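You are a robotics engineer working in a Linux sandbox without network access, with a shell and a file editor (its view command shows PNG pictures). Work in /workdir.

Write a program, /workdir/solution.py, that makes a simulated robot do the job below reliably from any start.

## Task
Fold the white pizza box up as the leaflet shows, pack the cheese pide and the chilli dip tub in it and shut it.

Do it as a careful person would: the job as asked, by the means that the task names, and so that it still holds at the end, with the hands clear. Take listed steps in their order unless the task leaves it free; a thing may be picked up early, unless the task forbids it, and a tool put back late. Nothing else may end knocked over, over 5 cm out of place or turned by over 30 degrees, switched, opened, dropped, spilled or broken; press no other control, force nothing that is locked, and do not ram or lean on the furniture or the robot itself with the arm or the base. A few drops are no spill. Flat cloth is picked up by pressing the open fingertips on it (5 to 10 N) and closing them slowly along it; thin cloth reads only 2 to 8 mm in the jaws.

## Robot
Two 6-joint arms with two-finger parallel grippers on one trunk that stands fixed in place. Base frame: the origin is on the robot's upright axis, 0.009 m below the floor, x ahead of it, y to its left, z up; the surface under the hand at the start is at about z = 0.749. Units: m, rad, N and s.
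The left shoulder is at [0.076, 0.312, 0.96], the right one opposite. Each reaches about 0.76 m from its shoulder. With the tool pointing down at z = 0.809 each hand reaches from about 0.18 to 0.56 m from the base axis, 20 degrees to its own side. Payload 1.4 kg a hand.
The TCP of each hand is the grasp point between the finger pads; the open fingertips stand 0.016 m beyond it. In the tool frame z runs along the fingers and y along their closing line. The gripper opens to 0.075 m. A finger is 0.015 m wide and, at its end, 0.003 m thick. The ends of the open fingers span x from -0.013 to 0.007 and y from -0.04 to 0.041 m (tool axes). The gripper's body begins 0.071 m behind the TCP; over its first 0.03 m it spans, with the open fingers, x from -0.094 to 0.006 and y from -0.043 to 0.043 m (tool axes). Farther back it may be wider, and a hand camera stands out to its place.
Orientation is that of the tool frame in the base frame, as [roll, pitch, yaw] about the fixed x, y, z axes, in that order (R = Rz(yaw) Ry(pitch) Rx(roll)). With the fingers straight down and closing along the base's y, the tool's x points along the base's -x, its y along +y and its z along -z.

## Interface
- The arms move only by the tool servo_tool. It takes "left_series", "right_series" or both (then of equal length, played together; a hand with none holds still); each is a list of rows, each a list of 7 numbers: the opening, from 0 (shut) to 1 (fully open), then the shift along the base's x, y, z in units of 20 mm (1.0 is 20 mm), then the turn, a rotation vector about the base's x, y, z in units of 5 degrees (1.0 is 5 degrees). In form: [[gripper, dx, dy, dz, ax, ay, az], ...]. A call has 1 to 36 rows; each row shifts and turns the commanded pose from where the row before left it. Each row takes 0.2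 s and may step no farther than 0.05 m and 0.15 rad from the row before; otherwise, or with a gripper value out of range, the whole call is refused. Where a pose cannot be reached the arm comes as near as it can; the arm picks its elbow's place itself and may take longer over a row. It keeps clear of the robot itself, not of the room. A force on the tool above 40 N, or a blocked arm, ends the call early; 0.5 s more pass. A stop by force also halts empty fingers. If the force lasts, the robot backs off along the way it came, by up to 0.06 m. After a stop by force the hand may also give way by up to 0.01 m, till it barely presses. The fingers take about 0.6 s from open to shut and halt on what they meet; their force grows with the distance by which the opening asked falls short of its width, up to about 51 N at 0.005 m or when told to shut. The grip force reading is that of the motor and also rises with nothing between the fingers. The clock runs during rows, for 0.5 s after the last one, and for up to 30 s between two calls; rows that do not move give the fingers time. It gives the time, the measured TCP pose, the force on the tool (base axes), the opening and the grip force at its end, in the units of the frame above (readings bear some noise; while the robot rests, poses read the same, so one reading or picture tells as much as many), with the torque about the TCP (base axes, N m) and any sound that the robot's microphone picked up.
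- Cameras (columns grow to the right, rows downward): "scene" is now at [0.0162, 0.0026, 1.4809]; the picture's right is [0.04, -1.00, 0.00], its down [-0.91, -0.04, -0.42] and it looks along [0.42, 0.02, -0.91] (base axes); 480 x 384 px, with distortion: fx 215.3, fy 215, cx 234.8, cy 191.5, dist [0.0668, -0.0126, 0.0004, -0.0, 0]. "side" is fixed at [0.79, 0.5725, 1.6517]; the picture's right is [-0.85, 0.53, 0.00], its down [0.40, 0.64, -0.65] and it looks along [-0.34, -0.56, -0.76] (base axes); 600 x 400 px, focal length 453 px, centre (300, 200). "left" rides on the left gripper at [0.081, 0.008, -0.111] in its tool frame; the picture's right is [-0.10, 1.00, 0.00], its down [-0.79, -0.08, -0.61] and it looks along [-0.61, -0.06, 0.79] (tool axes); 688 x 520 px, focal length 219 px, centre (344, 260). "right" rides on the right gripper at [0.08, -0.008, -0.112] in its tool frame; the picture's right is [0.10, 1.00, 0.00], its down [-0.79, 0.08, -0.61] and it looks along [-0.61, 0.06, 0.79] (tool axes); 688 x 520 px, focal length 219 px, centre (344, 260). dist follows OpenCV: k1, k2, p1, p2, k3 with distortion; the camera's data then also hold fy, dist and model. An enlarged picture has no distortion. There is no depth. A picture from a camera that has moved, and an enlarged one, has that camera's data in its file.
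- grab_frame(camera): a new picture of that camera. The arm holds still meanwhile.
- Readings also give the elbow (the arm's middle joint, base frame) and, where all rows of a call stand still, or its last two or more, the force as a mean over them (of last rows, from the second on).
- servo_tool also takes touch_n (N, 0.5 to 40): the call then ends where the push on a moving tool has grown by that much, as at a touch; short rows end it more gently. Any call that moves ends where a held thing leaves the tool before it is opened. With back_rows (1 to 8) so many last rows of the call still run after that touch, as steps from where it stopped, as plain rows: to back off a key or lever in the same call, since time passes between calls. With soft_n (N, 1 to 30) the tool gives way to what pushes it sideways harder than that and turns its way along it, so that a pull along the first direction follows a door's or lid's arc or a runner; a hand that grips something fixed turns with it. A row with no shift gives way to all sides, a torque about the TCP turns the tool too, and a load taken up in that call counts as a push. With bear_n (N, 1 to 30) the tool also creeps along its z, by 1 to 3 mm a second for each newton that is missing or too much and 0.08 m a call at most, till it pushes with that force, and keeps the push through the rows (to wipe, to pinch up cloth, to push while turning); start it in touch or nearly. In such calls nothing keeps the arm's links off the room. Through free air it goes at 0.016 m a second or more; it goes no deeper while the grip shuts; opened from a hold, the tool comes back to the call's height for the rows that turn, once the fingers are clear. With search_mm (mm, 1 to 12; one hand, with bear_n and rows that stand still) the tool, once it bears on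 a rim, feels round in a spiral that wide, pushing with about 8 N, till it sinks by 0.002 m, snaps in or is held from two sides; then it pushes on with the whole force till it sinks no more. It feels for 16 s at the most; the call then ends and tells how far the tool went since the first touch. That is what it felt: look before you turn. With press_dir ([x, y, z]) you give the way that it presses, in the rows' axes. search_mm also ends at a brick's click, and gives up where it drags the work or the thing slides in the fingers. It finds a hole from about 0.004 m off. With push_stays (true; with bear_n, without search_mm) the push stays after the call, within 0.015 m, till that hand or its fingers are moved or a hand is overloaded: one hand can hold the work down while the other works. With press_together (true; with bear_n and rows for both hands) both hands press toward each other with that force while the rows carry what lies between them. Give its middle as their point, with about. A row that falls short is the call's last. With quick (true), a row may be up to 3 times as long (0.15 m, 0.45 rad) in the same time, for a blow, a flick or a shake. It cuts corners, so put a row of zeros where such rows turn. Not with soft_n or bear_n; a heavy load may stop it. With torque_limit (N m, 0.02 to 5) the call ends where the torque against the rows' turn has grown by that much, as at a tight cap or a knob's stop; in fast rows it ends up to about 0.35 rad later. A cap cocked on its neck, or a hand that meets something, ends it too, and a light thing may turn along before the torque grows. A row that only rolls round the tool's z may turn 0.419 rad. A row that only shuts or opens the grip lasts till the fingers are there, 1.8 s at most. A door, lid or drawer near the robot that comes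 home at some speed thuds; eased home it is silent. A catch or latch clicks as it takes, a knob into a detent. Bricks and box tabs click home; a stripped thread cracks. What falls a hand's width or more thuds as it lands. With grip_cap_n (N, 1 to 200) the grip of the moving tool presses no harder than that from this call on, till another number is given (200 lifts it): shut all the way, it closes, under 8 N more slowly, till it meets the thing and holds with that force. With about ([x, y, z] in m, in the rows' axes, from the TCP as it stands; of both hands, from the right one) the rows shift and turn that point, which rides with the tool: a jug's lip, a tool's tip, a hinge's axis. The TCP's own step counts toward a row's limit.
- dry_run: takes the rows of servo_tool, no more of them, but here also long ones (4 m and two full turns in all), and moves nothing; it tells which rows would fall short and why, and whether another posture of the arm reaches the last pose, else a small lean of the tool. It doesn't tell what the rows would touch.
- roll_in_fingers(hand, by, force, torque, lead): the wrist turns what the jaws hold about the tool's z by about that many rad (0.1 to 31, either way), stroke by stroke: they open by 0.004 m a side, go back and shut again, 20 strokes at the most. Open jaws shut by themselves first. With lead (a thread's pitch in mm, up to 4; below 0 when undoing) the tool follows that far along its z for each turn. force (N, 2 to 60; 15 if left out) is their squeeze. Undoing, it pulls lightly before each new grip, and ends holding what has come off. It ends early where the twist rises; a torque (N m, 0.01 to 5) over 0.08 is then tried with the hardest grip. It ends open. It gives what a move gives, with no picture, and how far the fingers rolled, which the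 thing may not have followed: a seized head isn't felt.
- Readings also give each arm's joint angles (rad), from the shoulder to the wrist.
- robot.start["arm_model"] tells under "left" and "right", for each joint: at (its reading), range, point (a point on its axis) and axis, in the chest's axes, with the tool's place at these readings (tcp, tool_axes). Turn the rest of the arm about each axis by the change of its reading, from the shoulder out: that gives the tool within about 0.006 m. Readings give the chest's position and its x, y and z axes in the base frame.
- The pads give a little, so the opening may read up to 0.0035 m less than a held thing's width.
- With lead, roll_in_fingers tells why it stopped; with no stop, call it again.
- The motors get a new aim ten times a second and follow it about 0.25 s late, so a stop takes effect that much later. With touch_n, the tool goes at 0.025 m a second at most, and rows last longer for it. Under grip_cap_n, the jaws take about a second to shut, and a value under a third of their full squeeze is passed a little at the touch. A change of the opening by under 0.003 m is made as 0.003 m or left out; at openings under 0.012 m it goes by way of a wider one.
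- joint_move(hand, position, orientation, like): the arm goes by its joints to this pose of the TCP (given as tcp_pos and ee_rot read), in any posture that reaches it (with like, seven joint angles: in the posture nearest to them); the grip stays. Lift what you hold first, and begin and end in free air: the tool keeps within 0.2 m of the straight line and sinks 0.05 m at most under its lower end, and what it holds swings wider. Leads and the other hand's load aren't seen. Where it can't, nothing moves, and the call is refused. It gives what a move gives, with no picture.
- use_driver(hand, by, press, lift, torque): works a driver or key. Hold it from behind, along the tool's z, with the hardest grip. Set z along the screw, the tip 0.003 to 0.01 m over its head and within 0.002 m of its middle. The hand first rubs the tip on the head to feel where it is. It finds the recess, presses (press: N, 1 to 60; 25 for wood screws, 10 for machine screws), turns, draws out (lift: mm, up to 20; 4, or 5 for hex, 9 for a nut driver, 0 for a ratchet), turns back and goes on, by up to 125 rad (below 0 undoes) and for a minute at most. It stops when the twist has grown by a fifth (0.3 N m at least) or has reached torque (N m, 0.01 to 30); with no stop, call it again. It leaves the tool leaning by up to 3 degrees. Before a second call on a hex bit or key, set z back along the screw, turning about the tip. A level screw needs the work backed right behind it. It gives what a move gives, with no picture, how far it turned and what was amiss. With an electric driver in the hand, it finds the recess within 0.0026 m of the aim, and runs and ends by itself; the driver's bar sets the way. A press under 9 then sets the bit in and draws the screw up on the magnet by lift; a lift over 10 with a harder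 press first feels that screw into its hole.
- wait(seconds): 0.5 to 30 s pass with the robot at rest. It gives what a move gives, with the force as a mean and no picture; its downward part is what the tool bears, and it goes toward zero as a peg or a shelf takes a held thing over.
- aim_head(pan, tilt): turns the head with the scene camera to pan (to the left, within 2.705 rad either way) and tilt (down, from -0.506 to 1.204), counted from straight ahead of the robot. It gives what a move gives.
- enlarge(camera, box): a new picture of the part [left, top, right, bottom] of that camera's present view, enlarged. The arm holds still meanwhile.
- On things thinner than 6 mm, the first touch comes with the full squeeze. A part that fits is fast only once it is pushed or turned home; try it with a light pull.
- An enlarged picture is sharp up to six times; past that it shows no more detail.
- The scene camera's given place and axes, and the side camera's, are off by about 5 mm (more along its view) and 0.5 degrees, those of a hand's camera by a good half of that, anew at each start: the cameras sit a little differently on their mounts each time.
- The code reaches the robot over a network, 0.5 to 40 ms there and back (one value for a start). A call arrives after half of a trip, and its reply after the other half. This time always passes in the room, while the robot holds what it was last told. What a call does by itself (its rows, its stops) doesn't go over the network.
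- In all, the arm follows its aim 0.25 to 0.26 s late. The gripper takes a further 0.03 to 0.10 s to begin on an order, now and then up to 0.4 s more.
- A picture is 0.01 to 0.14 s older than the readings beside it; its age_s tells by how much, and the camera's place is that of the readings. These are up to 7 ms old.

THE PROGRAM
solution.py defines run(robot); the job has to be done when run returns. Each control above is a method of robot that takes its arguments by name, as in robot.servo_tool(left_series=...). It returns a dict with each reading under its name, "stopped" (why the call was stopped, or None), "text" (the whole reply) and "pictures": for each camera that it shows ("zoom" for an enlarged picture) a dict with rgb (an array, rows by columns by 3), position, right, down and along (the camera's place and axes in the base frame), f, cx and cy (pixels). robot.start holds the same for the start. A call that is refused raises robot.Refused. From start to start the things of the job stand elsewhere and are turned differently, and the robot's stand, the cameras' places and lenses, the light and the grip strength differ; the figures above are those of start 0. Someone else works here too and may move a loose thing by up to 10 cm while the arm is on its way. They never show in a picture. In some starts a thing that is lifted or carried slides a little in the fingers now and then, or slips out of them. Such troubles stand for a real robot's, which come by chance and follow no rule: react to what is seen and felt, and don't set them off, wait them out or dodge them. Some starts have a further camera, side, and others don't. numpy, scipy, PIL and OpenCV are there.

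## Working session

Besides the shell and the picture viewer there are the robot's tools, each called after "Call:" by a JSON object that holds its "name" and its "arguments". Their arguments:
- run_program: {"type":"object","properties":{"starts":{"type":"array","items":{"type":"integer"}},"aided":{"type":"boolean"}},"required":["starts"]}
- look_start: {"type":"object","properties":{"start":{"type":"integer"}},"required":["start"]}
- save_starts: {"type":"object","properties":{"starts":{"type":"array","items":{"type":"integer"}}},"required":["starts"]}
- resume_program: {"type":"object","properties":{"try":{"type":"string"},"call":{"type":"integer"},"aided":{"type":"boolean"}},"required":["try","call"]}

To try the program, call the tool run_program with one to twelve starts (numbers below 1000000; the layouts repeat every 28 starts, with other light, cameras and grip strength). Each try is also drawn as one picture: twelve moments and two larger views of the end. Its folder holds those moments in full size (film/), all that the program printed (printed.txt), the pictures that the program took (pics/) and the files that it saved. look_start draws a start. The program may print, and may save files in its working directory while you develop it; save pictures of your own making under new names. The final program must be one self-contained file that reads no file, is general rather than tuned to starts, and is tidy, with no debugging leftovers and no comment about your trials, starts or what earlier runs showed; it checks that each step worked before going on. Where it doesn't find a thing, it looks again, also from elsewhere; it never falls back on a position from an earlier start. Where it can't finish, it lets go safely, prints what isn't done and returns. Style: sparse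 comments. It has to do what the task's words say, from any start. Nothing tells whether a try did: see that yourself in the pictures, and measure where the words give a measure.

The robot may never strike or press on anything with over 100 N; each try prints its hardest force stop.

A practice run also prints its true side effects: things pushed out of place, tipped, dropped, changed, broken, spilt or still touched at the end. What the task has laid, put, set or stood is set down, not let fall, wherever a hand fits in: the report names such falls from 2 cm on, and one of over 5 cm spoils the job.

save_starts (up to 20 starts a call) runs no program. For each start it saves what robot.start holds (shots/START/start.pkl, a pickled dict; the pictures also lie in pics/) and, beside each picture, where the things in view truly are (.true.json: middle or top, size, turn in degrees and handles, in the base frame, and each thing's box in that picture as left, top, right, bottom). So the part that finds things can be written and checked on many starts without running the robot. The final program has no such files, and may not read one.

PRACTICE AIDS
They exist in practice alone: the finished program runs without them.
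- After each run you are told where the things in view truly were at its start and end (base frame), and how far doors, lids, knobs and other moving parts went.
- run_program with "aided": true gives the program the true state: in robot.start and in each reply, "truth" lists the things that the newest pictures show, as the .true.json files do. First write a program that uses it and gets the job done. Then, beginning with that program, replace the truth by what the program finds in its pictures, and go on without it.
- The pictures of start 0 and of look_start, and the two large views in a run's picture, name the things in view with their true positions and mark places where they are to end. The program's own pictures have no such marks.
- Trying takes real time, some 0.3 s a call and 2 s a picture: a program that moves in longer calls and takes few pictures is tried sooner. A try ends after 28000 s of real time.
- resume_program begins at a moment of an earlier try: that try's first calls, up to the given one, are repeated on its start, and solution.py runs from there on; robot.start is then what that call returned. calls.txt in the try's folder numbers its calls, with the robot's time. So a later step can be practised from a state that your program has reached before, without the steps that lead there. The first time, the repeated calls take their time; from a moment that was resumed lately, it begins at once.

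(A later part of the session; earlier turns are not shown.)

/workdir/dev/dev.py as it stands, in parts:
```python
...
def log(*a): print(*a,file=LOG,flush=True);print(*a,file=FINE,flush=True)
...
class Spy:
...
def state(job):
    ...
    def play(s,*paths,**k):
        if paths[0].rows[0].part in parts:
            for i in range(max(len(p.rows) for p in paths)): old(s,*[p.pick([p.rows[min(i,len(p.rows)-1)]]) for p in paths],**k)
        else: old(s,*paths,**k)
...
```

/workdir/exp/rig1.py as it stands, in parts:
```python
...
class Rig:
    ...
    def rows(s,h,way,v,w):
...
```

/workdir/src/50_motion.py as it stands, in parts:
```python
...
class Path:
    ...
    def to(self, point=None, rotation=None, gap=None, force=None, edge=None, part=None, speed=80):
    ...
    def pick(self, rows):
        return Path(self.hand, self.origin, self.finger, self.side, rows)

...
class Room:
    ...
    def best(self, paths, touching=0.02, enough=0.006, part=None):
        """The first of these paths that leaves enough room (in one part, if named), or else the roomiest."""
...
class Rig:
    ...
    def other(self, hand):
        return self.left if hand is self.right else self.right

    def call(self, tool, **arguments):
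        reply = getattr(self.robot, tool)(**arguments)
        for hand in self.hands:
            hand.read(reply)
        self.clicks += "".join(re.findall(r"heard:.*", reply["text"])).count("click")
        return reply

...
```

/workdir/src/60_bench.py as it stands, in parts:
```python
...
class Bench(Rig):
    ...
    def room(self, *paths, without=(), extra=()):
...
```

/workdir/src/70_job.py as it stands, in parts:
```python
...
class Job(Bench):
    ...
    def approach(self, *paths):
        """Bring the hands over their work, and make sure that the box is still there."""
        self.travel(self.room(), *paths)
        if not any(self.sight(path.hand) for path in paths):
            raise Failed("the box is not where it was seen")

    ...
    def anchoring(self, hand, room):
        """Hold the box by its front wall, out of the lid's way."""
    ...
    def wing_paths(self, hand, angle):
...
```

```bash
cd /workdir && ls runs | tail -20; for s in 5 6 7 8 10 15 17 18 23 24; do echo "== $s"; awk '/CP.*fold the back/{n++} n>=2' runs/071_start$s/log.txt | awk '/fold the flap/{exit} 1' | grep -E "\.(grip|lift|fold) |look|plan" | grep -v "grip (8\|grip (7" | cut -c1-150 | sed 's/(\([-0-9 ]*\)) e/e/; s/look.*back=/look back=/' | head -24; done | head -150
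```

```text
064_start22
065_start22
066_start9
067_start20
068_start20
069_start20
070_start20
071_start10
071_start11
071_start12
071_start15
071_start17
071_start18
071_start23
071_start24
071_start5
071_start6
071_start7
071_start8
072_start7
== 5
    plan right 7 #0
    plan left 5 #1
     r.grip e(4 1 -5) F(-1 0 0) g12  back=49
     r.lift e(9 1 -1) F(-2 2 -4) g3  back=82 lid=8 RW=26
     r.fold e(-6 -7 0) F(1 1 -1) g2  back=60 lid=26 flap=-5 RW=147
   look back=42/42? lid=17/15? RS=89/90? RF=92/90? RB=93/91? RW=88/88? LS=8
    plan left 13 #0
    plan right 5 #1
     l.grip e(2 -2 -3) F(0 0 0) g12  back=49
     l.lift e(5 3 -2) F(0 -1 1) g5  lid=18 LW=22
     l.fold e(0 -5 -3) F(0 0 0) g2  back=64 lid=23 flap=-15 LW=149
   look back=44/46? lid=17/14? RS=89/90? RF=92/90? RB=93/91? RW=88/88? LS=8
    plan left 33 #4
    plan right 8 #0
     l.grip e(1 -1 6) F(0 1 -2) g2  back=39 lid=22 flap=45
     l.lift e(2 1 3) F(0 1 -1) g2  back=36 flap=60
     l.fold e(-6 2 13) F(2 2 3) g2  back=21 lid=10 flap=129 box+[15 -4  4 -2  3]
   look back=31/34? lid=17/14? flap=80/77? RS=89/90? RF=92/90? RB=93/91? RW
== 6
    plan right 12 #0
    plan left 5 #1
     r.grip e(3 1 -4) F(-1 0 0) g5  back=48 RW=21
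     r.lift e(9 2 -3) F(-1 0 -1) g5  lid=7 LB=89
     r.fold e(-5 -6 -2) F(1 1 0) g2  back=65 lid=21 flap=-11 RW=148
   look back=42/45? lid=17/13? RS=89/90? RF=96/90? RB=93/92? RW=88/88? LS=89/
    plan left 11 #0
    plan right 5 #1
     l.grip e(4 1 -4) F(-1 0 0) g6  LW=13
     l.lift e(8 6 -3) F(-1 -1 1) g6  lid=18
     l.fold e(-7 -5 -3) F(1 1 1) g2  back=62 lid=24 flap=-12 LW=148
   look back=44/45? lid=17/16? RS=89/90? RF=96/90? RB=93/92? RW=88/88? LS=89/
    plan left 10 #2
    plan right 8 #0
     l.grip e(2 -2 -1) F(-1 1 -1) g2  back=42 lid=21 flap=33
     l.lift e(3 -1 -1) F(-1 2 -1) g2  back=39 flap=57
     l.fold e(-5 5 16) F(5 -2 4) g2  back=24 lid=11 flap=128 box+[15 -3  2 -2  2]
   look back=32/35? lid=17/14? flap=80/76? RS=89/90? RF=96/90? RB=93/92? RW=8
== 7
    plan right 13 #4
    plan left 8 #0
     r.grip e(2 2 -5) F(0 0 1) g11  back=50
     r.lift e(7 1 -2) F(-1 1 -1) g3  lid=7 RW=27 box+[2 2 0 1 0]
     r.fold e(-9 -9 -1) F(1 2 -1) g3  back=65 lid=22 RW=132
   look back=40/45? lid=17/11? RS=89/89? RF=92/90? RB=92/92? RW=80/80? LS=8
    plan right 6 #8
    plan left 8 #0
     r.grip e(-2 -2 1) F(0 0 -1) g3 
     r.lift e(0 11 3) F(1 -4 3) g3  front=90 back=73 box+[-2 -1  1  0  1]
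     r.fold e(-3 -5 0) F(0 1 -1) g3  back=64 lid=20 RW=136
   look back=43/46? lid=17/15? RS=89/89? RF=92/90? RB=92/92? RW=81/82? LS=8
    plan left 12 #0
    plan right 5 #0
     l.grip e(4 0 -3) F(-1 0 0) g7  back=48 LW=12
     l.lift e(9 4 -1) F(-1 0 0) g7  lid=18
     l.fold e(5 -7 -2) F(-1 1 1) g7  back=62 lid=21 LW=127
   look back=43/46? lid=17/15? RS=89/89? RF=92/90? RB=92/92? RW=81/82? LS=8
    plan left 18 #4
    plan right 6 #0
     l.grip e(0 0 3) F(0 1 -1) g2 
     l.lift e(3 8 6) F(0 -1 1) g3  box+[-3  1  1  2  1]
     l.fold e(9 -4 4) F(-1 1 -3) g2  back=65 lid=18 flap=-3 LW=143 box+[ 0  2 -1  1 -1]
   look back=42/46? lid=17/12? RS=89/89? RF=92/90? RB=92/92? RW=81/82? LS=8
== 8
    plan right 18 #0
    plan left 5 #1
     r.grip e(2 -2 -3) F(0 -1 0) g8  back=51 RW=12
     r.lift e(5 -4 -3) F(-1 1 -1) g3  back=86 lid=6 RW=30
     r.fold e(-6 -8 -2) F(1 1 -1) g2  back=69 lid=18 flap=-15 RW=149
   look back=41/46? lid=17/12? RS=89/90? RF=92/90? RB=93/91? RW=87/89? LS=89/
    plan left 10 #0
    plan right 5 #1
     l.grip e(1 -1 -2) F(0 0 0) g10  back=49 LW=10
     l.lift e(2 3 -1) F(0 -1 1) g5  lid=16 LW=24
     l.fold e(0 -4 -2) F(0 1 0) g2  back=66 lid=21 flap=-17 LW=149
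   look back=43/46? lid=17/14? RS=89/90? RF=92/90? RB=93/91? RW=87/89? LS=89/
    plan left 26 #4
    plan right 8 #0
     l.grip e(-1 1 4) F(0 1 -1) g2  back=40 lid=19 flap=46
     l.lift e(-1 1 3) F(0 1 -1) g2  flap=60
     l.fold e(-7 3 17) F(1 4 2) g2  back=22 lid=10 flap=129 box+[14 -3  4 -2  3]
   look back=30/35? lid=17/12? flap=72/77? RS=89/90? RF=92/90? RB=93/91? RW=8
== 10
    plan right 10 #0
    plan left 5 #1
     r.grip e(3 2 -5) F(0 0 0) g11  back=49
     r.lift e(7 2 -3) F(-1 1 -1) g3  back=84 lid=8 RW=28 box+[2 1 0 1 0]
     r.fold e(-8 -6 0) F(1 2 -1) g2  back=64 lid=21 flap=-5 RW=145 box+[ 0 -2  1 -1  1]
   look back=38/44? lid=17/11? RS=89/89? RF=92/90? RB=91/90? RW=84/86? LS=8
    plan left 12 #0
    plan right 5 #1
     l.grip e(2 2 -2) F(0 0 0) g13  back=47
     l.lift e(4 6 -1) F(0 -1 1) g6  lid=16 LW=17
     l.fold e(-1 -3 -1) F(0 1 0) g2  back=66 lid=21 flap=-16 LW=149
   look back=41/46? lid=17/14? RS=89/89? RF=92/90? RB=91/90? RW=84/86? LS=8
    plan left 17 #4
    plan right 8 #0
     l.grip e(1 1 2) F(0 0 -1) g2  back=41 lid=18 flap=46 box+[2 0 0 1 0]
     l.lift e(0 2 2) F(0 0 0) g2  flap=60
     l.fold e(-5 4 18) F(2 2 2) g2  back=24 lid=10 flap=128 box+[14 -3  4 -2  3]
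   look back=29/36? lid=17/11? flap=76/76? RS=89/89? RF=92/90? RB=91/90? RW
== 15
    plan right 9 #0
    plan left 5 #1
     r.grip e(2 1 -4) F(0 0 1) g8  back=50 RW=10
     r.lift e(7 -3 -3) F(-1 2 -2) g3  lid=7 RW=31
     r.fold e(-9 -7 -2) F(1 2 -1) g2  back=67 lid=19 flap=-12 RW=149
   look back=39/46? lid=17/12? RS=89/90? RF=95/90? RB=93/90? RW=86/89? LS=8
    plan left 6 #0
    plan right 5 #1
     l.grip e(1 2 -3) F(0 0 1) g12  LW=4
     l.lift e(3 3 -2) F(0 -1 1) g3  lid=17 LW=29 box+[-1  0  2  0  1]
     l.fold e(-2 -3 -3) F(0 1 1) g2  back=65 lid=22 flap=-16 LW=150
   look back=42/46? lid=17/15? RS=89/90? RF=95/90? RB=93/90? RW=86/89? LS=8
    plan left 10 #4
    plan right 8 #0
     l.grip e(3 -3 -1) F(0 1 0) g2  back=42 lid=19 flap=43
     l.lift e(3 -1 -1) F(0 0 0) g2  flap=58
     l.fold e(-5 5 12) F(3 0 4) g2  back=24 lid=10 flap=128 box+[10 -3  3 -2  2]
   look back=30/36? lid=17/12? flap=78/76? RS=89/90? RF=95/90? RB=93/90? RW
== 17
    plan right 10 #0
    plan left 5 #1
     r.grip e(3 1 -6) F(0 -1 1) g8  back=49 RW=11
     r.lift e(6 -1 -5) F(-1 1 0) g3  lid=9 RW=31 LB=89
     r.fold e(-6 -7 -3) F(1 1 0) g2  back=66 lid=20 flap=-12 RW=149
   look back=40/46? lid=17/12? RS=89/90? RF=93/90? RB=91/91? RW=88/89? LS=8
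    plan left 9 #0
    plan right 5 #1
     l.grip e(1 -1 -1) F(0 0 0) g13  back=49
     l.lift e(5 3 -2) F(-1 0 0) g5  front=90 lid=17 LW=22
     l.fold e(-3 -6 -2) F(1 1 0) g2  back=64 lid=23 flap=-14 LW=149
   look back=44/47? lid=17/15? RS=89/90? RF=93/90? RB=91/91? RW=88/89? LS=8
    plan left 35 #4
    plan right 8 #0
     l.grip e(2 -2 4) F(0 1 -1) g2  back=42 lid=20 flap=45
     l.lift e(2 -2 3) F(0 2 -1) g2  back=40 flap=59
     l.fold e(-4 3 16) F(2 2 3) g2  back=23 lid=10 flap=128 box+[13 -2  4 -1  3]
   look back=30/35? lid=17/12? flap=76/76? RS=89/90? RF=93/90? RB=91/91? RW
== 18
    plan right 13 #0
    plan left 5 #0
     r.grip e(3 1 -5) F(0 0 0) g11  back=49
     r.lift e(7 1 -4) F(-2 0 1) g3  back=82 lid=11 RW=26 box+[2 1 0 1 0]
     r.fold e(-8 -7 -3) F(1 1 0) g2  back=63 lid=25 flap=-12 RW=149
   look back=42/45? lid=17/15? RS=89/90? RF=92/90? RB=91/91? RW=88/89? LS=8
    plan left 13 #0
    plan right 5 #1
     l.grip e(2 -1 -4) F(0 0 0) g5  lid=14 LW=21
     l.lift e(5 1 -3) F(0 -1 1) g5  lid=18
```

```bash
cd /workdir && cat runs/072_start7/log.txt | cut -c1-200; tools/build <<'E'
FROM='071_start7/cp347'
def script(job,resumed):
    self=job
    work = self.room(without=["back"]).best(self.wing_paths(self.left,152), touching=0.03)
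    hold = self.anchoring(self.other(work.hand), self.room(work))
    self.approach(hold, work)
    self.play(work["down"], hold["press"])
    self.play(hold["grip"], grip_cap_n=40)
    def z(t): log('grip',t,self.robot.r['left_finger_force'],self.robot.r['left_finger_gap'],'right',self.robot.r['right_finger_force'],self.robot.r['right_finger_gap'])
    z('0')
    self.play(work["grip"], grip_cap_n=9);z('cap9')
    self.call('wait',seconds=2);z('waited')
    self.play(work["lift"]);z('lift')
    last=work.pick(work["lift"].rows[-1:]);P=last.rows[-1].point
    L=lambda: last.pick(last.rows)
    self.play(L().to(P+(0,0,3)).to(P).to().to().to().to(), grip_cap_n=45);z('move45')
    log(self.robot.r['text'])
    self.call('wait',seconds=3);z('waited')
    self.play(L().to(gap=0.5).to().to().to().to());z('0.5')
    self.play(L().to(gap=0).to().to().to().to().to());z('0')
    self.play(L().to(gap=4).to().to().to().to());z('4')
    self.play(L().to(gap=0).to().to().to().to().to());z('0')
    self.call('wait',seconds=3);z('waited')
E
```

```text
resume /workdir/runs/071_start7/cp347_780.pkl
    plan left 12 #0
    plan right 5 #0
    sight right 259 261 3.1
     l.down (143 151 118) e(2 0 4) F(-1 0 -1) r.press (80 -67 24) e(0 1 2) F(-1 0 -2) 
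     r.grip (77 -66 25) e(-3 2 3) F(0 0 -11) g9  inner=92 box+[2 2 0 1 0]
grip 0.1 0.049
     l.grip (141 140 117) e(4 0 -3) F(-1 0 0) g11  back=49 LW=6
grip 3.4 0.0108
     l.lift (146 63 137) e(9 4 -1) F(-1 0 0) g7  lid=18 LW=14 box+[-2  1  1  0  1]
grip 6.5 0.0069
     l.lift (146 63 137) e(9 4 -1) F(-1 0 0) g7 
grip 6.9 0.0069
     l.lift (146 63 137) e(9 4 -1) F(-1 0 0) g7 
grip 6.9 0.0069
     l.lift (145 60 135) e(8 1 -2) F(-1 -1 0) g4  LW=24
grip 10.3 0.0041
```

Call:
{"name": "resume_program", "arguments": {"try": "071_start7", "call": 347, "aided": true}}

```text
start 7: the program ran to its end; ended at 832 s after 16 calls; force stops 0; side effects: st box front is still touched; st box inner is still touched; st box left dust is still touched; picture: runs/073_start7/film.png
truly, at the start (base frame, m): white pizza box middle [0.397, 0.043, 0.742], turned -94.0 degrees; cheese pide middle [0.496, 0.372, 0.757], turned 45.0 degrees; white pizza box inside top [0.399, 0.043, 0.743], turned -94.0 degrees; chilli dip tub middle [0.351, -0.216, 0.756], turned 119.0 degrees; white pizza box right front ear middle [0.291, -0.095, 0.742], turned to -0.0 degrees (shut 90.0, open 0.0); white pizza box left front ear middle [0.31, 0.193, 0.742], turned to -0.0 degrees (shut 90.0, open 0.0); white pizza box left side middle [0.406, 0.186, 0.742], turned to 0.0 degrees (shut 90.0, open 0.0); white pizza box right side middle [0.388, -0.101, 0.742], turned to 0.0 degrees (shut 90.0, open 0.0); white pizza box front wall middle [0.303, 0.049, 0.742], turned to -0.0 degrees (shut 90.0, open 0.0); white pizza box wall top middle [0.277, 0.051, 0.742], turned to -0.0 degrees (shut 90.0, open 0.0); white pizza box left back ear middle [0.5, 0.18, 0.742], turned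 to 0.0 degrees (shut 90.0, open 0.0); white pizza box inner wall middle [0.252, 0.052, 0.742], turned to -0.0 degrees (shut 90.0, open 0.0); white pizza box right back ear middle [0.481, -0.107, 0.742], turned to 0.0 degrees (shut 90.0, open 0.0); white pizza box back wall middle [0.491, 0.036, 0.742], turned to -0.0 degrees (shut 90.0, open 0.0); white pizza box left lid wing middle [0.592, 0.164, 0.742], turned to 0.0 degrees (shut 90.0, open 0.0); pide board middle [0.496, 0.372, 0.743], turned -43.0 degrees
truly, at the end (base frame, m): white pizza box middle [0.387, 0.008, 0.742], turned -88.0 degrees; cheese pide middle [0.496, 0.372, 0.757], turned 45.0 degrees; white pizza box inside top [0.388, 0.008, 0.744], turned -88.0 degrees; chilli dip tub middle [0.322, -0.304, 0.756], turned 89.0 degrees; white pizza box left lid wing middle [0.453, 0.142, 0.855], turned to 22.2 degrees (shut 90.0, open 0.0); white pizza box right side middle [0.39, -0.114, 0.765], turned to 89.4 degrees (shut 90.0, open 0.0); white pizza box wall top middle [0.318, 0.005, 0.787], turned to 88.8 degrees (shut 90.0, open 0.0); white pizza box inner wall middle [0.321, 0.006, 0.765], turned to 91.8 degrees (shut 90.0, open 0.0); white pizza box front wall middle [0.315, 0.005, 0.764], turned to 89.7 degrees (shut 90.0, open 0.0); white pizza box right back ear middle [0.457, -0.086, 0.766], turned to 91.5 degrees (shut 90.0, open 0.0); white pizza box left back ear middle [0.451, 0.105, 0.765], turned to 90.6 degrees (shut 90.0, open 0.0); white pizza box left side middle [0.383, 0.129, 0.765], turned to 90.8 degrees (shut 90.0, open 0.0); white pizza box right lid wing middle [0.451, -0.11, 0.854], turned to 81.8 degrees (shut 90.0, open 0.0); white pizza box lid middle [0.464, 0.01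, 0.853], turned to 21.7 degrees (shut 90.0, open 0.0); white pizza box lid flap middle [0.456, 0.01, 0.937], turned to -0.9 degrees (shut 90.0, open 0.0); white pizza box back wall middle [0.465, 0.01, 0.765], turned to 73.4 degrees (shut 90.0, open 0.0)
truly, parts that move: white pizza box right front ear turns from 90 (shut) to 0 (open) degrees: -0 at the start, -0 to -0 on the way, -0 at the end; white pizza box left front ear turns from 90 (shut) to 0 (open) degrees: -0 at the start, -0 to -0 on the way, -0 at the end; white pizza box left side turns from 90 (shut) to 0 (open) degrees: 0 at the start, 0 to 90.9 on the way, 90.8 at the end; white pizza box right side turns from 90 (shut) to 0 (open) degrees: 0 at the start, 0 to 89.4 on the way, 89.4 at the end; white pizza box front wall turns from 90 (shut) to 0 (open) degrees: -0 at the start, -0 to 90.1 on the way, 89.7 at the end; white pizza box wall top turns from 90 (shut) to 0 (open) degrees: -0 at the start, -0 to 88.8 on the way, 88.8 at the end; white pizza box left back ear turns from 90 (shut) to 0 (open) degrees: 0 at the start, 0 to 90.7 on the way, 90.6 at the end; white pizza box inner wall turns from 90 (shut) to 0 (open) degrees: -0 at the start, -0 to 91.8 on the way, 91.8 at the end
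```

```bash
cd /workdir && cat runs/073_start7/log.txt | cut -c1-200
```

```text
resume /workdir/runs/071_start7/cp347_780.pkl
    plan left 12 #0
    plan right 5 #0
    sight right 257 261 2.9
     l.down (143 151 117) e(2 0 4) F(-1 0 -1) r.press (80 -67 24) e(0 1 2) F(-1 0 -1) 
     r.grip (79 -67 24) e(-1 1 2) F(0 0 -11) g9  inner=92
grip 0 0.1 0.049 right 35.1 0.009
     l.grip (143 143 119) e(6 3 -1) F(-1 0 -1) g7  back=48 LW=12
grip cap9 9.2 0.0074 right 34.8 0.009
grip waited 7.5 0.0069 right 34.9 0.009
     l.lift (146 65 139) e(8 6 1) F(-1 0 -1) g7  back=77 lid=19
grip lift 6.8 0.0069 right 35.5 0.009
     l.lift (146 64 138) e(8 6 0) F(-1 0 -1) g7 
grip move45 7.3 0.0069 right 35.4 0.009
time_s: 802.2
left_tcp_pos: [0.4387, 0.1589, 0.8989]
left_ee_rot: [3.026, 0.749, 2.129]
left_ft_force: [0.7, 1.8, -0.6]
left_mean force: [0.35, 1.57, -0.61]
left_wrist_torque: [0.02, -0.03, -0.1]
left_finger_gap: 0.0069
left_finger_force: 7.3
left_joint angles: [0.255, 0.148, 0.0, 2.126, 0.202, 1.18, -0.576]
left_elbow: [0.117, 0.285, 1.2212]
right_tcp_pos: [0.3204, -0.0804, 0.7758]
right_ee_rot: [-3.126, 0.456, -1.534]
right_ft_force: [0.4, -0.8, 10.3]
right_mean force: [-0.47, -1.24, 10.63]
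right_wrist_torque: [0.15, -0.07, 0.01]
right_finger_gap: 0.009
right_finger_force: 35.4
right_joint angles: [0.623, 0.421, 0.0, 2.217, 0.227, 1.204, -0.93]
right_elbow: [0.1641, -0.2259, 1.201]
left joints allow a turn about the tool's z of: [1.396, -2.793]
chest position: [-0.0001, -0.0, 0.96]
chest axes: [[1.0, 0.0, 0.0001], [0.0, 1.0, 0.0], [-0.0001, 0.0, 1.0]]
head pan, tilt: [0.002, 1.101]
grip waited 6.5 0.0069 right 35.1 0.009
     l.lift (146 64 138) e(8 6 0) F(-1 0 -1) g7 
grip 0.5 7.2 0.0069 right 35.1 0.009
     l.lift (146 64 138) e(8 6 0) F(-1 0 -1) g7 
grip 0 6.8 0.0069 right 35.2 0.009
   !! 360 stopped in row 2 (left hand): the held thing left the tool; the commanded pose is now the measured one
     l.lift (145 62 137) e(8 3 -1) F(-1 0 0)  back=73 lid=22 LW=22
grip 4 5.4 0.0046 right 35.1 0.009
     l.lift (145 62 137) e(8 3 -1) F(-1 0 0) g5 
grip 0 5.1 0.0046 right 35.2 0.009
grip waited 5.0 0.0046 right 34.5 0.009
```

```bash
cd /workdir && tools/build <<'E'
FROM='071_start7/cp347'
def script(job,resumed):
    self=job
    work = self.room(without=["back"]).best(self.wing_paths(self.left,152), touching=0.03)
    hold = self.anchoring(self.other(work.hand), self.room(work))
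    self.approach(hold, work)
    self.play(work["down"], hold["press"])
    def z(t): log('grip',t,self.robot.r['left_finger_force'],self.robot.r['left_finger_gap'],'right',self.robot.r['right_finger_force'],self.robot.r['right_finger_gap'])
    self.play(hold["grip"], grip_cap_n=9);z('r9')
    def g(h,v,n=5,**k): self.call('servo_tool',**{h+'_series':[[v/75,0,0,0,0,0,0]]*n},**k);z((h,v,n,k))
    g('right',0);g('right',0,grip_cap_n=40);g('right',0);g('right',0,grip_cap_n=8);g('right',0);g('right',0,grip_cap_n=200);g('right',0,1,grip_cap_n=40);g('right',14);g('right',0);g('right',0)
    self.play(work["grip"], grip_cap_n=9);z('cap9')
    self.play(work["lift"]);z('lift')
    g('left',0,1,grip_cap_n=45);g('left',0);g('left',13,1);g('left',0,1);g('left',0)
E
```

```text
(no output)
```

Call:
{"name": "resume_program", "arguments": {"try": "071_start7", "call": 347, "aided": true}}

```text
start 7: the program ran to its end; ended at 820 s after 22 calls; force stops 0; side effects: st box front is still touched; st box inner is still touched; picture: runs/074_start7/film.png
truly, at the start (base frame, m): white pizza box middle [0.397, 0.043, 0.742], turned -94.0 degrees; cheese pide middle [0.496, 0.372, 0.757], turned 45.0 degrees; white pizza box inside top [0.399, 0.043, 0.743], turned -94.0 degrees; chilli dip tub middle [0.351, -0.216, 0.756], turned 119.0 degrees; white pizza box right front ear middle [0.291, -0.095, 0.742], turned to -0.0 degrees (shut 90.0, open 0.0); white pizza box left front ear middle [0.31, 0.193, 0.742], turned to -0.0 degrees (shut 90.0, open 0.0); white pizza box left side middle [0.406, 0.186, 0.742], turned to 0.0 degrees (shut 90.0, open 0.0); white pizza box right side middle [0.388, -0.101, 0.742], turned to 0.0 degrees (shut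 90.0, open 0.0); white pizza box front wall middle [0.303, 0.049, 0.742], turned to -0.0 degrees (shut 90.0, open 0.0); white pizza box wall top middle [0.277, 0.051, 0.742], turned to -0.0 degrees (shut 90.0, open 0.0); white pizza box left back ear middle [0.5, 0.18, 0.742], turned to 0.0 degrees (shut 90.0, open 0.0); white pizza box inner wall middle [0.252, 0.052, 0.742], turned to -0.0 degrees (shut 90.0, open 0.0); white pizza box right back ear middle [0.481, -0.107, 0.742], turned to 0.0 degrees (shut 90.0, open 0.0); white pizza box back wall middle [0.491, 0.036, 0.742], turned to -0.0 degrees (shut 90.0, open 0.0); white pizza box left lid wing middle [0.592, 0.164, 0.742], turned to 0.0 degrees (shut 90.0, open 0.0); pide board middle [0.496, 0.372, 0.743], turned -43.0 degrees
truly, at the end (base frame, m): white pizza box middle [0.374, 0.001, 0.742], turned -90.0 degrees; cheese pide middle [0.496, 0.372, 0.757], turned 45.0 degrees; white pizza box inside top [0.376, 0.001, 0.743], turned -90.0 degrees; chilli dip tub middle [0.322, -0.304, 0.756], turned 89.0 degrees; white pizza box right side middle [0.374, -0.121, 0.764], turned to 89.3 degrees (shut 90.0, open 0.0); white pizza box left lid wing middle [0.515, 0.134, 0.832], turned to 0.9 degrees (shut 90.0, open 0.0); white pizza box front wall middle [0.303, 0.001, 0.764], turned to 90.5 degrees (shut 90.0, open 0.0); white pizza box inner wall middle [0.309, 0.001, 0.765], turned to 93.1 degrees (shut 90.0, open 0.0); white pizza box wall top middle [0.307, 0.001, 0.787], turned to 87.5 degrees (shut 90.0, open 0.0); white pizza box right back ear middle [0.441, -0.096, 0.764], turned to 91.5 degrees (shut 90.0, open 0.0); white pizza box left back ear middle [0.443, 0.096, 0.764], turned to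 90.6 degrees (shut 90.0, open 0.0); white pizza box left side middle [0.375, 0.122, 0.764], turned to 90.9 degrees (shut 90.0, open 0.0); white pizza box back wall middle [0.462, 0.0, 0.757], turned to 43.9 degrees (shut 90.0, open 0.0); white pizza box lid middle [0.513, 0.0, 0.83], turned to 14.7 degrees (shut 90.0, open 0.0); white pizza box lid flap middle [0.557, 0.0, 0.902], turned to -0.9 degrees (shut 90.0, open 0.0); white pizza box right lid wing middle [0.499, -0.119, 0.841], turned to 81.8 degrees (shut 90.0, open 0.0)
truly, parts that move: white pizza box right front ear turns from 90 (shut) to 0 (open) degrees: -0 at the start, -0 to -0 on the way, -0 at the end; white pizza box left front ear turns from 90 (shut) to 0 (open) degrees: -0 at the start, -0 to -0 on the way, -0 at the end; white pizza box left side turns from 90 (shut) to 0 (open) degrees: 0 at the start, 0 to 90.9 on the way, 90.9 at the end; white pizza box right side turns from 90 (shut) to 0 (open) degrees: 0 at the start, 0 to 89.4 on the way, 89.3 at the end; white pizza box front wall turns from 90 (shut) to 0 (open) degrees: -0 at the start, -0 to 90.5 on the way, 90.5 at the end; white pizza box wall top turns from 90 (shut) to 0 (open) degrees: -0 at the start, -0 to 88.8 on the way, 87.5 at the end; white pizza box left back ear turns from 90 (shut) to 0 (open) degrees: 0 at the start, 0 to 90.7 on the way, 90.6 at the end; white pizza box inner wall turns from 90 (shut) to 0 (open) degrees: -0 at the start, -0 to 93.1 on the way, 93.1 at the end
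```

```bash
cd /workdir && cat runs/074_start7/log.txt | cut -c1-200
```

```text
resume /workdir/runs/071_start7/cp347_780.pkl
    plan left 12 #0
    plan right 5 #0
    sight right 258 261 3.1
     l.down (143 151 117) e(2 0 4) F(-1 0 -1) r.press (80 -67 24) e(0 1 2) F(0 0 -1) 
     r.grip (79 -67 23) e(-1 1 1) F(0 0 -10) g9  inner=92
grip r9 0.0 0.049 right 18.2 0.0092
grip ('right', 0, 5, {}) 0.0 0.049 right 18.3 0.0092
grip ('right', 0, 5, {'grip_cap_n': 40}) 0.0 0.049 right 35.1 0.009
grip ('right', 0, 5, {}) 0.1 0.049 right 34.8 0.009
grip ('right', 0, 5, {'grip_cap_n': 8}) 0.0 0.049 right 12.2 0.0094
grip ('right', 0, 5, {}) 0.0 0.049 right 11.8 0.0094
grip ('right', 0, 5, {'grip_cap_n': 200}) 0.1 0.049 right 49.9 0.0087
grip ('right', 0, 1, {'grip_cap_n': 40}) 0.1 0.049 right 50.6 0.0087
grip ('right', 14, 5, {}) 0.0 0.049 right 0.2 0.0138
grip ('right', 0, 5, {}) 0.1 0.049 right 38.0 0.0092
grip ('right', 0, 5, {}) 0.1 0.049 right 37.7 0.0092
     l.grip (141 141 117) e(3 1 -2) F(-1 0 0) g5  rim=88 box+[-12  -6   0  -1   0]
grip cap9 5.2 0.0048 right 37.5 0.0092
     l.lift (147 66 140) e(10 7 2) F(-2 1 -2) g3  back=72 lid=22 LW=4
grip lift 8.6 0.003 right 37.4 0.0092
grip ('left', 0, 1, {'grip_cap_n': 45}) 49.7 0.0016 right 36.9 0.009
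grip ('left', 0, 5, {}) 49.9 0.0016 right 37.6 0.009
grip ('left', 13, 1, {}) 0.1 0.0126 right 37.5 0.009
grip ('left', 0, 1, {}) 39.1 0.0 right 37.4 0.009
grip ('left', 0, 5, {}) 38.3 0.0 right 37.0 0.009
```

```bash
cd /workdir && tools/build <<'E'
FROM='071_start7/cp347'
def script(job,resumed):
    self=job
    work = self.room(without=["back"]).best(self.wing_paths(self.left,152), touching=0.03)
    hold = self.anchoring(self.other(work.hand), self.room(work))
    self.approach(hold, work)
    self.play(work["down"], hold["press"])
    def z(t): log('grip',t,self.robot.r['left_finger_force'],self.robot.r['left_finger_gap'],'right',self.robot.r['right_finger_force'],self.robot.r['right_finger_gap'],state(self))
    self.play(hold["grip"], grip_cap_n=40);z('r40')
    def g(h,v,n=5,**k): self.call('servo_tool',**{h+'_series':[[v/75,0,0,0,0,0,0]]*n},**k);z((h,v,n,k))
    self.play(work["grip"], grip_cap_n=9);z('cap9')
    self.play(work["lift"]);z('lift')
    g('left',0,5,grip_cap_n=45);g('left',0,1,grip_cap_n=45);g('left',0);g('left',0,1,grip_cap_n=200);g('left',0,1,grip_cap_n=20);g('left',10,1,grip_cap_n=200);g('left',0,1);g('left',0)
E
```

```text
(no output)
```

Call:
{"name": "resume_program", "arguments": {"try": "071_start7", "call": 347, "aided": true}}

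```text
start 7: the program ran to its end; ended at 808 s after 15 calls; force stops 0; side effects: st box front is still touched; st box inner is still touched; st box left dust is still touched; picture: runs/075_start7/film.png
truly, at the start (base frame, m): white pizza box middle [0.397, 0.043, 0.742], turned -94.0 degrees; cheese pide middle [0.496, 0.372, 0.757], turned 45.0 degrees; white pizza box inside top [0.399, 0.043, 0.743], turned -94.0 degrees; chilli dip tub middle [0.351, -0.216, 0.756], turned 119.0 degrees; white pizza box right front ear middle [0.291, -0.095, 0.742], turned to -0.0 degrees (shut 90.0, open 0.0); white pizza box left front ear middle [0.31, 0.193, 0.742], turned to -0.0 degrees (shut 90.0, open 0.0); white pizza box left side middle [0.406, 0.186, 0.742], turned to 0.0 degrees (shut 90.0, open 0.0); white pizza box right side middle [0.388, -0.101, 0.742], turned to 0.0 degrees (shut 90.0, open 0.0); white pizza box front wall middle [0.303, 0.049, 0.742], turned to -0.0 degrees (shut 90.0, open 0.0); white pizza box wall top middle [0.277, 0.051, 0.742], turned to -0.0 degrees (shut 90.0, open 0.0); white pizza box left back ear middle [0.5, 0.18, 0.742], turned to 0.0 degrees (shut 90.0, open 0.0); white pizza box inner wall middle [0.252, 0.052, 0.742], turned to -0.0 degrees (shut 90.0, open 0.0); white pizza box right back ear middle [0.481, -0.107, 0.742], turned to 0.0 degrees (shut 90.0, open 0.0); white pizza box back wall middle [0.491, 0.036, 0.742], turned to -0.0 degrees (shut 90.0, open 0.0); white pizza box left lid wing middle [0.592, 0.164, 0.742], turned to 0.0 degrees (shut 90.0, open 0.0); pide board middle [0.496, 0.372, 0.743], turned -43.0 degrees
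truly, at the end (base frame, m): white pizza box middle [0.386, 0.008, 0.742], turned -88.0 degrees; cheese pide middle [0.496, 0.372, 0.757], turned 45.0 degrees; white pizza box inside top [0.388, 0.008, 0.744], turned -88.0 degrees; chilli dip tub middle [0.322, -0.304, 0.756], turned 89.0 degrees; white pizza box left lid wing middle [0.451, 0.142, 0.855], turned to 31.6 degrees (shut 90.0, open 0.0); white pizza box right side middle [0.39, -0.114, 0.765], turned to 89.4 degrees (shut 90.0, open 0.0); white pizza box wall top middle [0.317, 0.005, 0.787], turned to 88.8 degrees (shut 90.0, open 0.0); white pizza box inner wall middle [0.321, 0.006, 0.765], turned to 91.8 degrees (shut 90.0, open 0.0); white pizza box front wall middle [0.314, 0.005, 0.764], turned to 89.7 degrees (shut 90.0, open 0.0); white pizza box left back ear middle [0.45, 0.106, 0.765], turned to 90.6 degrees (shut 90.0, open 0.0); white pizza box right back ear middle [0.457, -0.086, 0.766], turned to 91.5 degrees (shut 90.0, open 0.0); white pizza box left side middle [0.381, 0.129, 0.765], turned to 90.9 degrees (shut 90.0, open 0.0); white pizza box right lid wing middle [0.453, -0.109, 0.854], turned to 81.8 degrees (shut 90.0, open 0.0); white pizza box lid middle [0.465, 0.011, 0.853], turned to 21.3 degrees (shut 90.0, open 0.0); white pizza box lid flap middle [0.459, 0.011, 0.937], turned to -0.9 degrees (shut 90.0, open 0.0); white pizza box back wall middle [0.464, 0.011, 0.765], turned to 72.6 degrees (shut 90.0, open 0.0)
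truly, parts that move: white pizza box right front ear turns from 90 (shut) to 0 (open) degrees: -0 at the start, -0 to -0 on the way, -0 at the end; white pizza box left front ear turns from 90 (shut) to 0 (open) degrees: -0 at the start, -0 to -0 on the way, -0 at the end; white pizza box left side turns from 90 (shut) to 0 (open) degrees: 0 at the start, 0 to 90.9 on the way, 90.9 at the end; white pizza box right side turns from 90 (shut) to 0 (open) degrees: 0 at the start, 0 to 89.4 on the way, 89.4 at the end; white pizza box front wall turns from 90 (shut) to 0 (open) degrees: -0 at the start, -0 to 90.1 on the way, 89.7 at the end; white pizza box wall top turns from 90 (shut) to 0 (open) degrees: -0 at the start, -0 to 88.8 on the way, 88.8 at the end; white pizza box left back ear turns from 90 (shut) to 0 (open) degrees: 0 at the start, 0 to 90.7 on the way, 90.6 at the end; white pizza box inner wall turns from 90 (shut) to 0 (open) degrees: -0 at the start, -0 to 91.9 on the way, 91.8 at the end
```

```bash
cd /workdir && cat runs/075_start7/log.txt | cut -c1-200
```

```text
resume /workdir/runs/071_start7/cp347_780.pkl
    plan left 12 #0
    plan right 5 #0
    sight right 257 261 2.9
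     l.down (143 150 117) e(2 -1 4) F(-1 0 -1) r.press (80 -68 24) e(0 0 2) F(-1 0 -1) 
     r.grip (79 -67 23) e(-1 1 1) F(0 0 -10) g9  inner=92
grip r40 0.0 0.049 right 35.1 0.009 
     l.grip (142 141 117) e(4 1 -2) F(-1 0 0) g5  LW=19
grip cap9 13.9 0.0051 right 34.9 0.009 
     l.lift (144 61 137) e(6 2 -1) F(-1 1 -1) g3  back=74 lid=19 LW=30
grip lift 10.5 0.003 right 34.7 0.009 
grip ('left', 0, 5, {'grip_cap_n': 45}) 49.8 0.0023 right 34.8 0.009 
grip ('left', 0, 1, {'grip_cap_n': 45}) 50.4 0.0023 right 35.4 0.009 
grip ('left', 0, 5, {}) 50.2 0.0023 right 35.1 0.009 
grip ('left', 0, 1, {'grip_cap_n': 200}) 50.3 0.0023 right 35.3 0.009 
grip ('left', 0, 1, {'grip_cap_n': 20}) 21.3 0.0025 right 35.2 0.009 
grip ('left', 10, 1, {'grip_cap_n': 200}) 0.9 0.0106 right 35.0 0.009  LW=20
grip ('left', 0, 1, {}) 50.2 0.0023 right 35.4 0.009  lid=21 LW=32
grip ('left', 0, 5, {}) 50.6 0.0023 right 35.1 0.009 
```

```bash
cd /workdir && tools/build <<'E'
FROM='071_start7/cp347'
def script(job,resumed):
    self=job
    work = self.room(without=["back"]).best(self.wing_paths(self.left,152), touching=0.03)
    hold = self.anchoring(self.other(work.hand), self.room(work))
    self.approach(hold, work)
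    self.play(work["down"], hold["press"])
    def z(t): log('grip',t,self.robot.r['left_finger_force'],self.robot.r['left_finger_gap'],'right',self.robot.r['right_finger_force'],self.robot.r['right_finger_gap'],state(self))
    self.play(hold["grip"], grip_cap_n=9);z('r9')
    def g(h,v,n=5,dz=0,**k): self.call('servo_tool',**{h+'_series':[[v/75,0,0,dz*(-1)**i,0,0,0] for i in range(n)]},**k);z((h,v,n,dz,k))
    g('right',0,6,.02,grip_cap_n=40);g('right',0,6,.02,grip_cap_n=8);g('right',0,6,1e-9,grip_cap_n=40);g('right',0,6,0,grip_cap_n=40)
    self.play(work["grip"], grip_cap_n=9);z('cap9')
    self.play(work["lift"]);z('lift')
    g('left',0,6,.02,grip_cap_n=45);g('left',0,6,1e-9,grip_cap_n=45);g('left',0,5,grip_cap_n=45);g('left',0,1,grip_cap_n=45);g('left',0,1,grip_cap_n=200);g('left',10,1,grip_cap_n=200);g('left',0,1);g('left',0)
E
```

```text
(no output)
```

Call:
{"name": "resume_program", "arguments": {"try": "071_start7", "call": 347, "aided": true}}

```text
start 7: the program ran to its end; ended at 815 s after 19 calls; force stops 0; side effects: st box front is still touched; st box inner is still touched; st box left dust is still touched; picture: runs/076_start7/film.png
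truly, at the start (base frame, m): white pizza box middle [0.397, 0.043, 0.742], turned -94.0 degrees; cheese pide middle [0.496, 0.372, 0.757], turned 45.0 degrees; white pizza box inside top [0.399, 0.043, 0.743], turned -94.0 degrees; chilli dip tub middle [0.351, -0.216, 0.756], turned 119.0 degrees; white pizza box right front ear middle [0.291, -0.095, 0.742], turned to -0.0 degrees (shut 90.0, open 0.0); white pizza box left front ear middle [0.31, 0.193, 0.742], turned to -0.0 degrees (shut 90.0, open 0.0); white pizza box left side middle [0.406, 0.186, 0.742], turned to 0.0 degrees (shut 90.0, open 0.0); white pizza box right side middle [0.388, -0.101, 0.742], turned to 0.0 degrees (shut 90.0, open 0.0); white pizza box front wall middle [0.303, 0.049, 0.742], turned to -0.0 degrees (shut 90.0, open 0.0); white pizza box wall top middle [0.277, 0.051, 0.742], turned to -0.0 degrees (shut 90.0, open 0.0); white pizza box left back ear middle [0.5, 0.18, 0.742], turned to 0.0 degrees (shut 90.0, open 0.0); white pizza box inner wall middle [0.252, 0.052, 0.742], turned to -0.0 degrees (shut 90.0, open 0.0); white pizza box right back ear middle [0.481, -0.107, 0.742], turned to 0.0 degrees (shut 90.0, open 0.0); white pizza box back wall middle [0.491, 0.036, 0.742], turned to -0.0 degrees (shut 90.0, open 0.0); white pizza box left lid wing middle [0.592, 0.164, 0.742], turned to 0.0 degrees (shut 90.0, open 0.0); pide board middle [0.496, 0.372, 0.743], turned -43.0 degrees
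truly, at the end (base frame, m): white pizza box middle [0.386, 0.008, 0.743], turned -88.0 degrees; cheese pide middle [0.496, 0.372, 0.757], turned 45.0 degrees; white pizza box inside top [0.388, 0.008, 0.744], turned -88.0 degrees; chilli dip tub middle [0.322, -0.304, 0.756], turned 89.0 degrees; white pizza box left lid wing middle [0.451, 0.142, 0.856], turned to 31.3 degrees (shut 90.0, open 0.0); white pizza box right side middle [0.389, -0.114, 0.765], turned to 89.4 degrees (shut 90.0, open 0.0); white pizza box wall top middle [0.318, 0.006, 0.787], turned to 89.0 degrees (shut 90.0, open 0.0); white pizza box inner wall middle [0.321, 0.006, 0.765], turned to 91.7 degrees (shut 90.0, open 0.0); white pizza box front wall middle [0.314, 0.006, 0.764], turned to 90.4 degrees (shut 90.0, open 0.0); white pizza box left back ear middle [0.45, 0.106, 0.766], turned to 90.6 degrees (shut 90.0, open 0.0); white pizza box right back ear middle [0.456, -0.086, 0.766], turned to 91.5 degrees (shut 90.0, open 0.0); white pizza box left side middle [0.382, 0.129, 0.766], turned to 90.9 degrees (shut 90.0, open 0.0); white pizza box right lid wing middle [0.452, -0.109, 0.855], turned to 81.8 degrees (shut 90.0, open 0.0); white pizza box lid middle [0.465, 0.01, 0.854], turned to 20.8 degrees (shut 90.0, open 0.0); white pizza box lid flap middle [0.458, 0.01, 0.938], turned to -0.9 degrees (shut 90.0, open 0.0); white pizza box back wall middle [0.464, 0.01, 0.766], turned to 72.9 degrees (shut 90.0, open 0.0)
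truly, parts that move: white pizza box right front ear turns from 90 (shut) to 0 (open) degrees: -0 at the start, -0 to -0 on the way, -0 at the end; white pizza box left front ear turns from 90 (shut) to 0 (open) degrees: -0 at the start, -0 to -0 on the way, -0 at the end; white pizza box left side turns from 90 (shut) to 0 (open) degrees: 0 at the start, 0 to 90.9 on the way, 90.9 at the end; white pizza box right side turns from 90 (shut) to 0 (open) degrees: 0 at the start, 0 to 89.4 on the way, 89.4 at the end; white pizza box front wall turns from 90 (shut) to 0 (open) degrees: -0 at the start, -0 to 90.5 on the way, 90.4 at the end; white pizza box wall top turns from 90 (shut) to 0 (open) degrees: -0 at the start, -0 to 89 on the way, 89 at the end; white pizza box left back ear turns from 90 (shut) to 0 (open) degrees: 0 at the start, 0 to 90.7 on the way, 90.6 at the end; white pizza box inner wall turns from 90 (shut) to 0 (open) degrees: -0 at the start, -0 to 91.7 on the way, 91.7 at the end
```

```bash
cd /workdir && cat runs/076_start7/log.txt | cut -c1-200
```

```text
resume /workdir/runs/071_start7/cp347_780.pkl
    plan left 12 #0
    plan right 5 #0
    sight right 260 268 2.9
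     l.down (143 152 118) e(2 1 5) F(-1 0 -1) r.press (80 -67 24) e(0 1 2) F(0 0 -1) 
     r.grip (80 -67 23) e(0 1 1) F(0 0 -10) g9  inner=92
grip r9 0.1 0.049 right 18.5 0.0092 
grip ('right', 0, 6, 0.02, {'grip_cap_n': 40}) 0.0 0.049 right 35.3 0.009 
grip ('right', 0, 6, 0.02, {'grip_cap_n': 8}) 0.0 0.049 right 12.0 0.0094 
grip ('right', 0, 6, 1e-09, {'grip_cap_n': 40}) 0.0 0.049 right 49.7 0.0087 
grip ('right', 0, 6, 0, {'grip_cap_n': 40}) 0.0 0.049 right 50.1 0.0087 
     l.grip (141 140 117) e(4 0 -3) F(-1 0 0) g12  back=50
grip cap9 2.0 0.0124 right 49.8 0.0087 
     l.lift (144 64 137) e(7 5 -1) F(-1 0 0) g7  back=77 lid=18 LW=14
grip lift 7.2 0.0069 right 50.2 0.0087 
grip ('left', 0, 6, 0.02, {'grip_cap_n': 45}) 6.7 0.0069 right 49.6 0.0087 
grip ('left', 0, 6, 1e-09, {'grip_cap_n': 45}) 6.4 0.0069 right 49.6 0.0087 
grip ('left', 0, 5, 0, {'grip_cap_n': 45}) 7.2 0.0069 right 50.3 0.0087 
grip ('left', 0, 1, 0, {'grip_cap_n': 45}) 6.6 0.0069 right 49.8 0.0087 
grip ('left', 0, 1, 0, {'grip_cap_n': 200}) 6.5 0.0069 right 50.0 0.0087 
grip ('left', 10, 1, 0, {'grip_cap_n': 200}) 1.2 0.0099 right 49.4 0.0087  LW=6
grip ('left', 0, 1, 0, {}) 49.6 0.0023 right 50.5 0.0087  back=73 lid=21 LW=31
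grip ('left', 0, 5, 0, {}) 50.4 0.0023 right 49.7 0.0087 
```

```bash
cd /workdir && cat tools/feas.py; cat tools/ed.py; for s in 5 6 7 8 10 15 17 18 23 24; do echo "== $s"; awk '/CP.*fold the left side/{n++} n>=1' runs/071_start$s/log.txt | awk '/CP.*fold the left back/{exit} 1' | grep -E "\.(fold) " | sed 's/(\([-0-9 ]*\)) e/e/; s/F([-0-9 ]*)//; s/box+.*//' | tr -s ' ' | tr '\n' '|'; echo; done
```

```text
# feas.py STEP [x,...] : plan a step for all calibrations and some box poses
exec(open('/workdir/tools/env.py').read())
from multiprocessing import Pool
class Got(Exception): pass
def ap(*p): raise Got(*p)
def plan(f,*a):
    try: f(*a)
    except Got as g: return g.args
    except Failed: return None
UP={'left side':84,'right side':84};EARS={n:92 for n in NAMES if 'ear' in n};ROLL={'front':90,'rim':90,'inner':90,'left side':89,'right side':89}
def ears(j):
    j.box=j.box.folded({**UP,**{n:-7 for n in EARS}});out=''
    for h,end in product((j.right,j.left),('front','back')):
        n=sided(h.side,end+' ear')
        for k in range(4):
            p=plan(j.fold_ear,h,end,154+5*k)
            if not p: out+='x';break
            r=p[0]['fold'].rows[-1].point;a=deg(np.arctan2(121.5-r[0],(r[1]*(1 if end=='back' else -1)-68.2)));j.box=j.box.folded({n:max(j.box[n],rest_after(a)+2)})
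            if j.box[n]>84: out+=str(k+1);break
        else: out+='X'
        j.box=j.box.folded({n:92})
    return out
def num(p): return 'X' if not p else '/'.join(str(q.number) for q in p)+'s%s'%min(SL[-len(p):])
def front(j): j.box=j.box.folded({**UP,**EARS});return num(plan(j.raise_wall,'front',92))
def back(j): j.box=j.box.folded({**EARS,**ROLL});return num(plan(j.raise_wall,'back',60))
def roll(j): j.box=j.box.folded({**UP,**EARS,'front':32});return num(plan(j.roll_front))
def side(j):
    a=num(plan(j.fold_side,j.right,145));j.box=j.box.folded({'right side':84});return a+','+num(plan(j.fold_side,j.left,145))
def lift(j): j.box=j.box.folded({**EARS,**ROLL,'back':21});return num(plan(j.lift_back))
def wing(j):
    j.box=j.box.folded({**EARS,**ROLL,'back':45});a=num(plan(j.fold_wing,j.right,152));j.box=j.box.folded({'lid':17,'right wing':90});return a+','+num(plan(j.fold_wing,j.left,152))
def flap(j): j.box=j.box.folded({**EARS,**ROLL,'back':45,'lid':17,'right wing':90,'left wing':90});return num(plan(j.fold_flap,130))
def shut(j): j.box=j.box.folded({**EARS,**ROLL,'back':36,'lid':17,'right wing':90,'left wing':90,'flap':72});return num(plan(j.shut))
def reflap(j): j.box=j.box.folded({**EARS,**ROLL,'back':52,'lid':50,'right wing':90,'left wing':90,'flap':35});return num(plan(j.fold_flap,130))+','+num(plan(j.shut))
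SL=[]
def one(a):
    f,x,yaw=a;j=loadjob(f);globals()['log']=lambda *a:SL.append(a[2]) if 'plan' in a[0] else None;globals()['why']=lambda *a:0
    j.approach=ap;j.places={};j.clutter=np.zeros((1,3));j.box=Box(level([x,0,j.table],rad(yaw-90)));return globals()[sys.argv[1]](j)
if __name__=='__main__':
    Y=eval(sys.argv[3]) if sys.argv[3:] else (-6,0,6);F=sorted(glob.glob('/workdir/runs/071*/cp66_*'));print([f.split('start')[1].split('/')[0] for f in F])
    with Pool(2) as P:
        for i,x in enumerate(eval(sys.argv[2]) if sys.argv[2:] else (.345,.36,.38,.395)):
            print(x,*P.map(one,[(f,x,Y[(i+k)%len(Y)]) for k,f in enumerate(F)]),sep='  ',flush=True)
def ed(f,*pairs):
    f='/workdir/'+f if '/' in f else __import__('glob').glob(f'/workdir/src/{f}*')[0];s=open(f).read()
    for a,b in zip(pairs[::2],pairs[1::2]):
        assert s.count(a)==1,(f,s.count(a),a);s=s.replace(a,b)
    open(f,'w').write(s)
def cut(f,a,b,new):
    f=__import__('glob').glob(f'/workdir/src/{f}*')[0];s=open(f).read();assert s.count(a)==1,(s.count(a),a);i=s.index(a);j=s.index(b,i+1) if b else len(s)
    open(f,'w').write(s[:i]+new+s[j:])
== 5
 r.fold e(1 0 1) g2 RF=153| r.fold e(0 0 0) g2 RB=142| r.fold e(-2 6 -2) g2 RB=154| l.fold e(-1 2 1) g2 LF=152| l.fold e(-1 1 1) g2 LB=142| l.fold e(-2 5 -2) g2 LB=155|
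== 6
 r.fold e(2 0 3) g2 RS=84 RF=94| r.fold e(1 2 3) g2 RF=158| r.fold e(0 5 1) g2 RB=136| r.fold e(-1 4 -1) g2 RB=156| l.fold e(-1 -1 0) g2 LF=152| l.fold e(0 0 0) g2 LB=148|
== 7
 r.fold e(-1 0 0) g2 RF=152| r.fold e(1 3 1) g2 RB=142| r.fold e(-3 5 -2) g2 RB=155| l.fold e(0 -1 2) g2 LS=82 LF=152| l.fold e(0 4 1) g2 LB=142| l.fold e(-2 4 -2) g2 LB=154|
== 8
 r.fold e(0 -2 1) g2 RF=152| r.fold e(0 2 -1) g2 RS=87 RB=142| r.fold e(-4 2 -2) g2 RB=155| l.fold e(-2 4 0) g2 LS=84 LF=153| l.fold e(-1 3 2) g2 LS=87 LB=142| l.fold e(-4 5 -2) g2 LS=84 LB=153|
== 10
 r.fold e(0 1 0) g2 RF=152| r.fold e(0 1 0) g2 RS=87 RB=142| r.fold e(-4 7 -2) g3 RB=152| l.fold e(0 -1 1) g2 LF=153| l.fold e(-1 3 0) g2 LB=142| l.fold e(-1 3 -3) g2 LB=156|
== 15
 r.fold e(-1 0 1) g2 RF=83| r.fold e(-1 3 3) g2 RF=158| r.fold e(2 5 0) g2 RB=142| r.fold e(-1 3 -1) g2 RB=156| l.fold e(2 -2 1) g2 LF=153| l.fold e(-2 1 2) g2 LB=136| l.fold e(-5 8 -4) g3 LB=151 |
== 17
 r.fold e(-1 3 -1) g2 RF=152| r.fold e(2 6 -1) g2 RS=90 RB=136| r.fold e(-2 3 -5) g2 RB=154| l.fold e(-2 3 1) g2 LS=83 LF=153| l.fold e(-1 1 3) g2 LB=148|
== 18
 r.fold e(-1 1 1) g2 RF=153| r.fold e(-1 3 0) g2 RB=142| r.fold e(-4 4 -4) g2 RB=154| l.fold e(0 1 1) g2 LF=152| l.fold e(-1 2 0) g2 LB=135| l.fold e(-3 6 -4) g3 LB=152|
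== 23
 r.fold e(-1 0 1) g2 RF=152| r.fold e(3 6 1) g2 RS=87 RB=136| r.fold e(-4 5 -3) g2 RB=153| l.fold e(1 -1 2) g2 LF=152| l.fold e(1 2 1) g2 LB=142| l.fold e(-2 5 -1) g2 LB=156|
== 24
 r.fold e(1 -2 -1) g2 RS=86 RF=153| r.fold e(0 4 0) g2 RB=142| r.fold e(-3 2 -3) g2 RB=155| l.fold e(-1 -1 0) g2 LS=84 LF=152| l.fold e(2 4 0) g2 LB=130| l.fold e(-4 5 -3) g2 LB=152|
```

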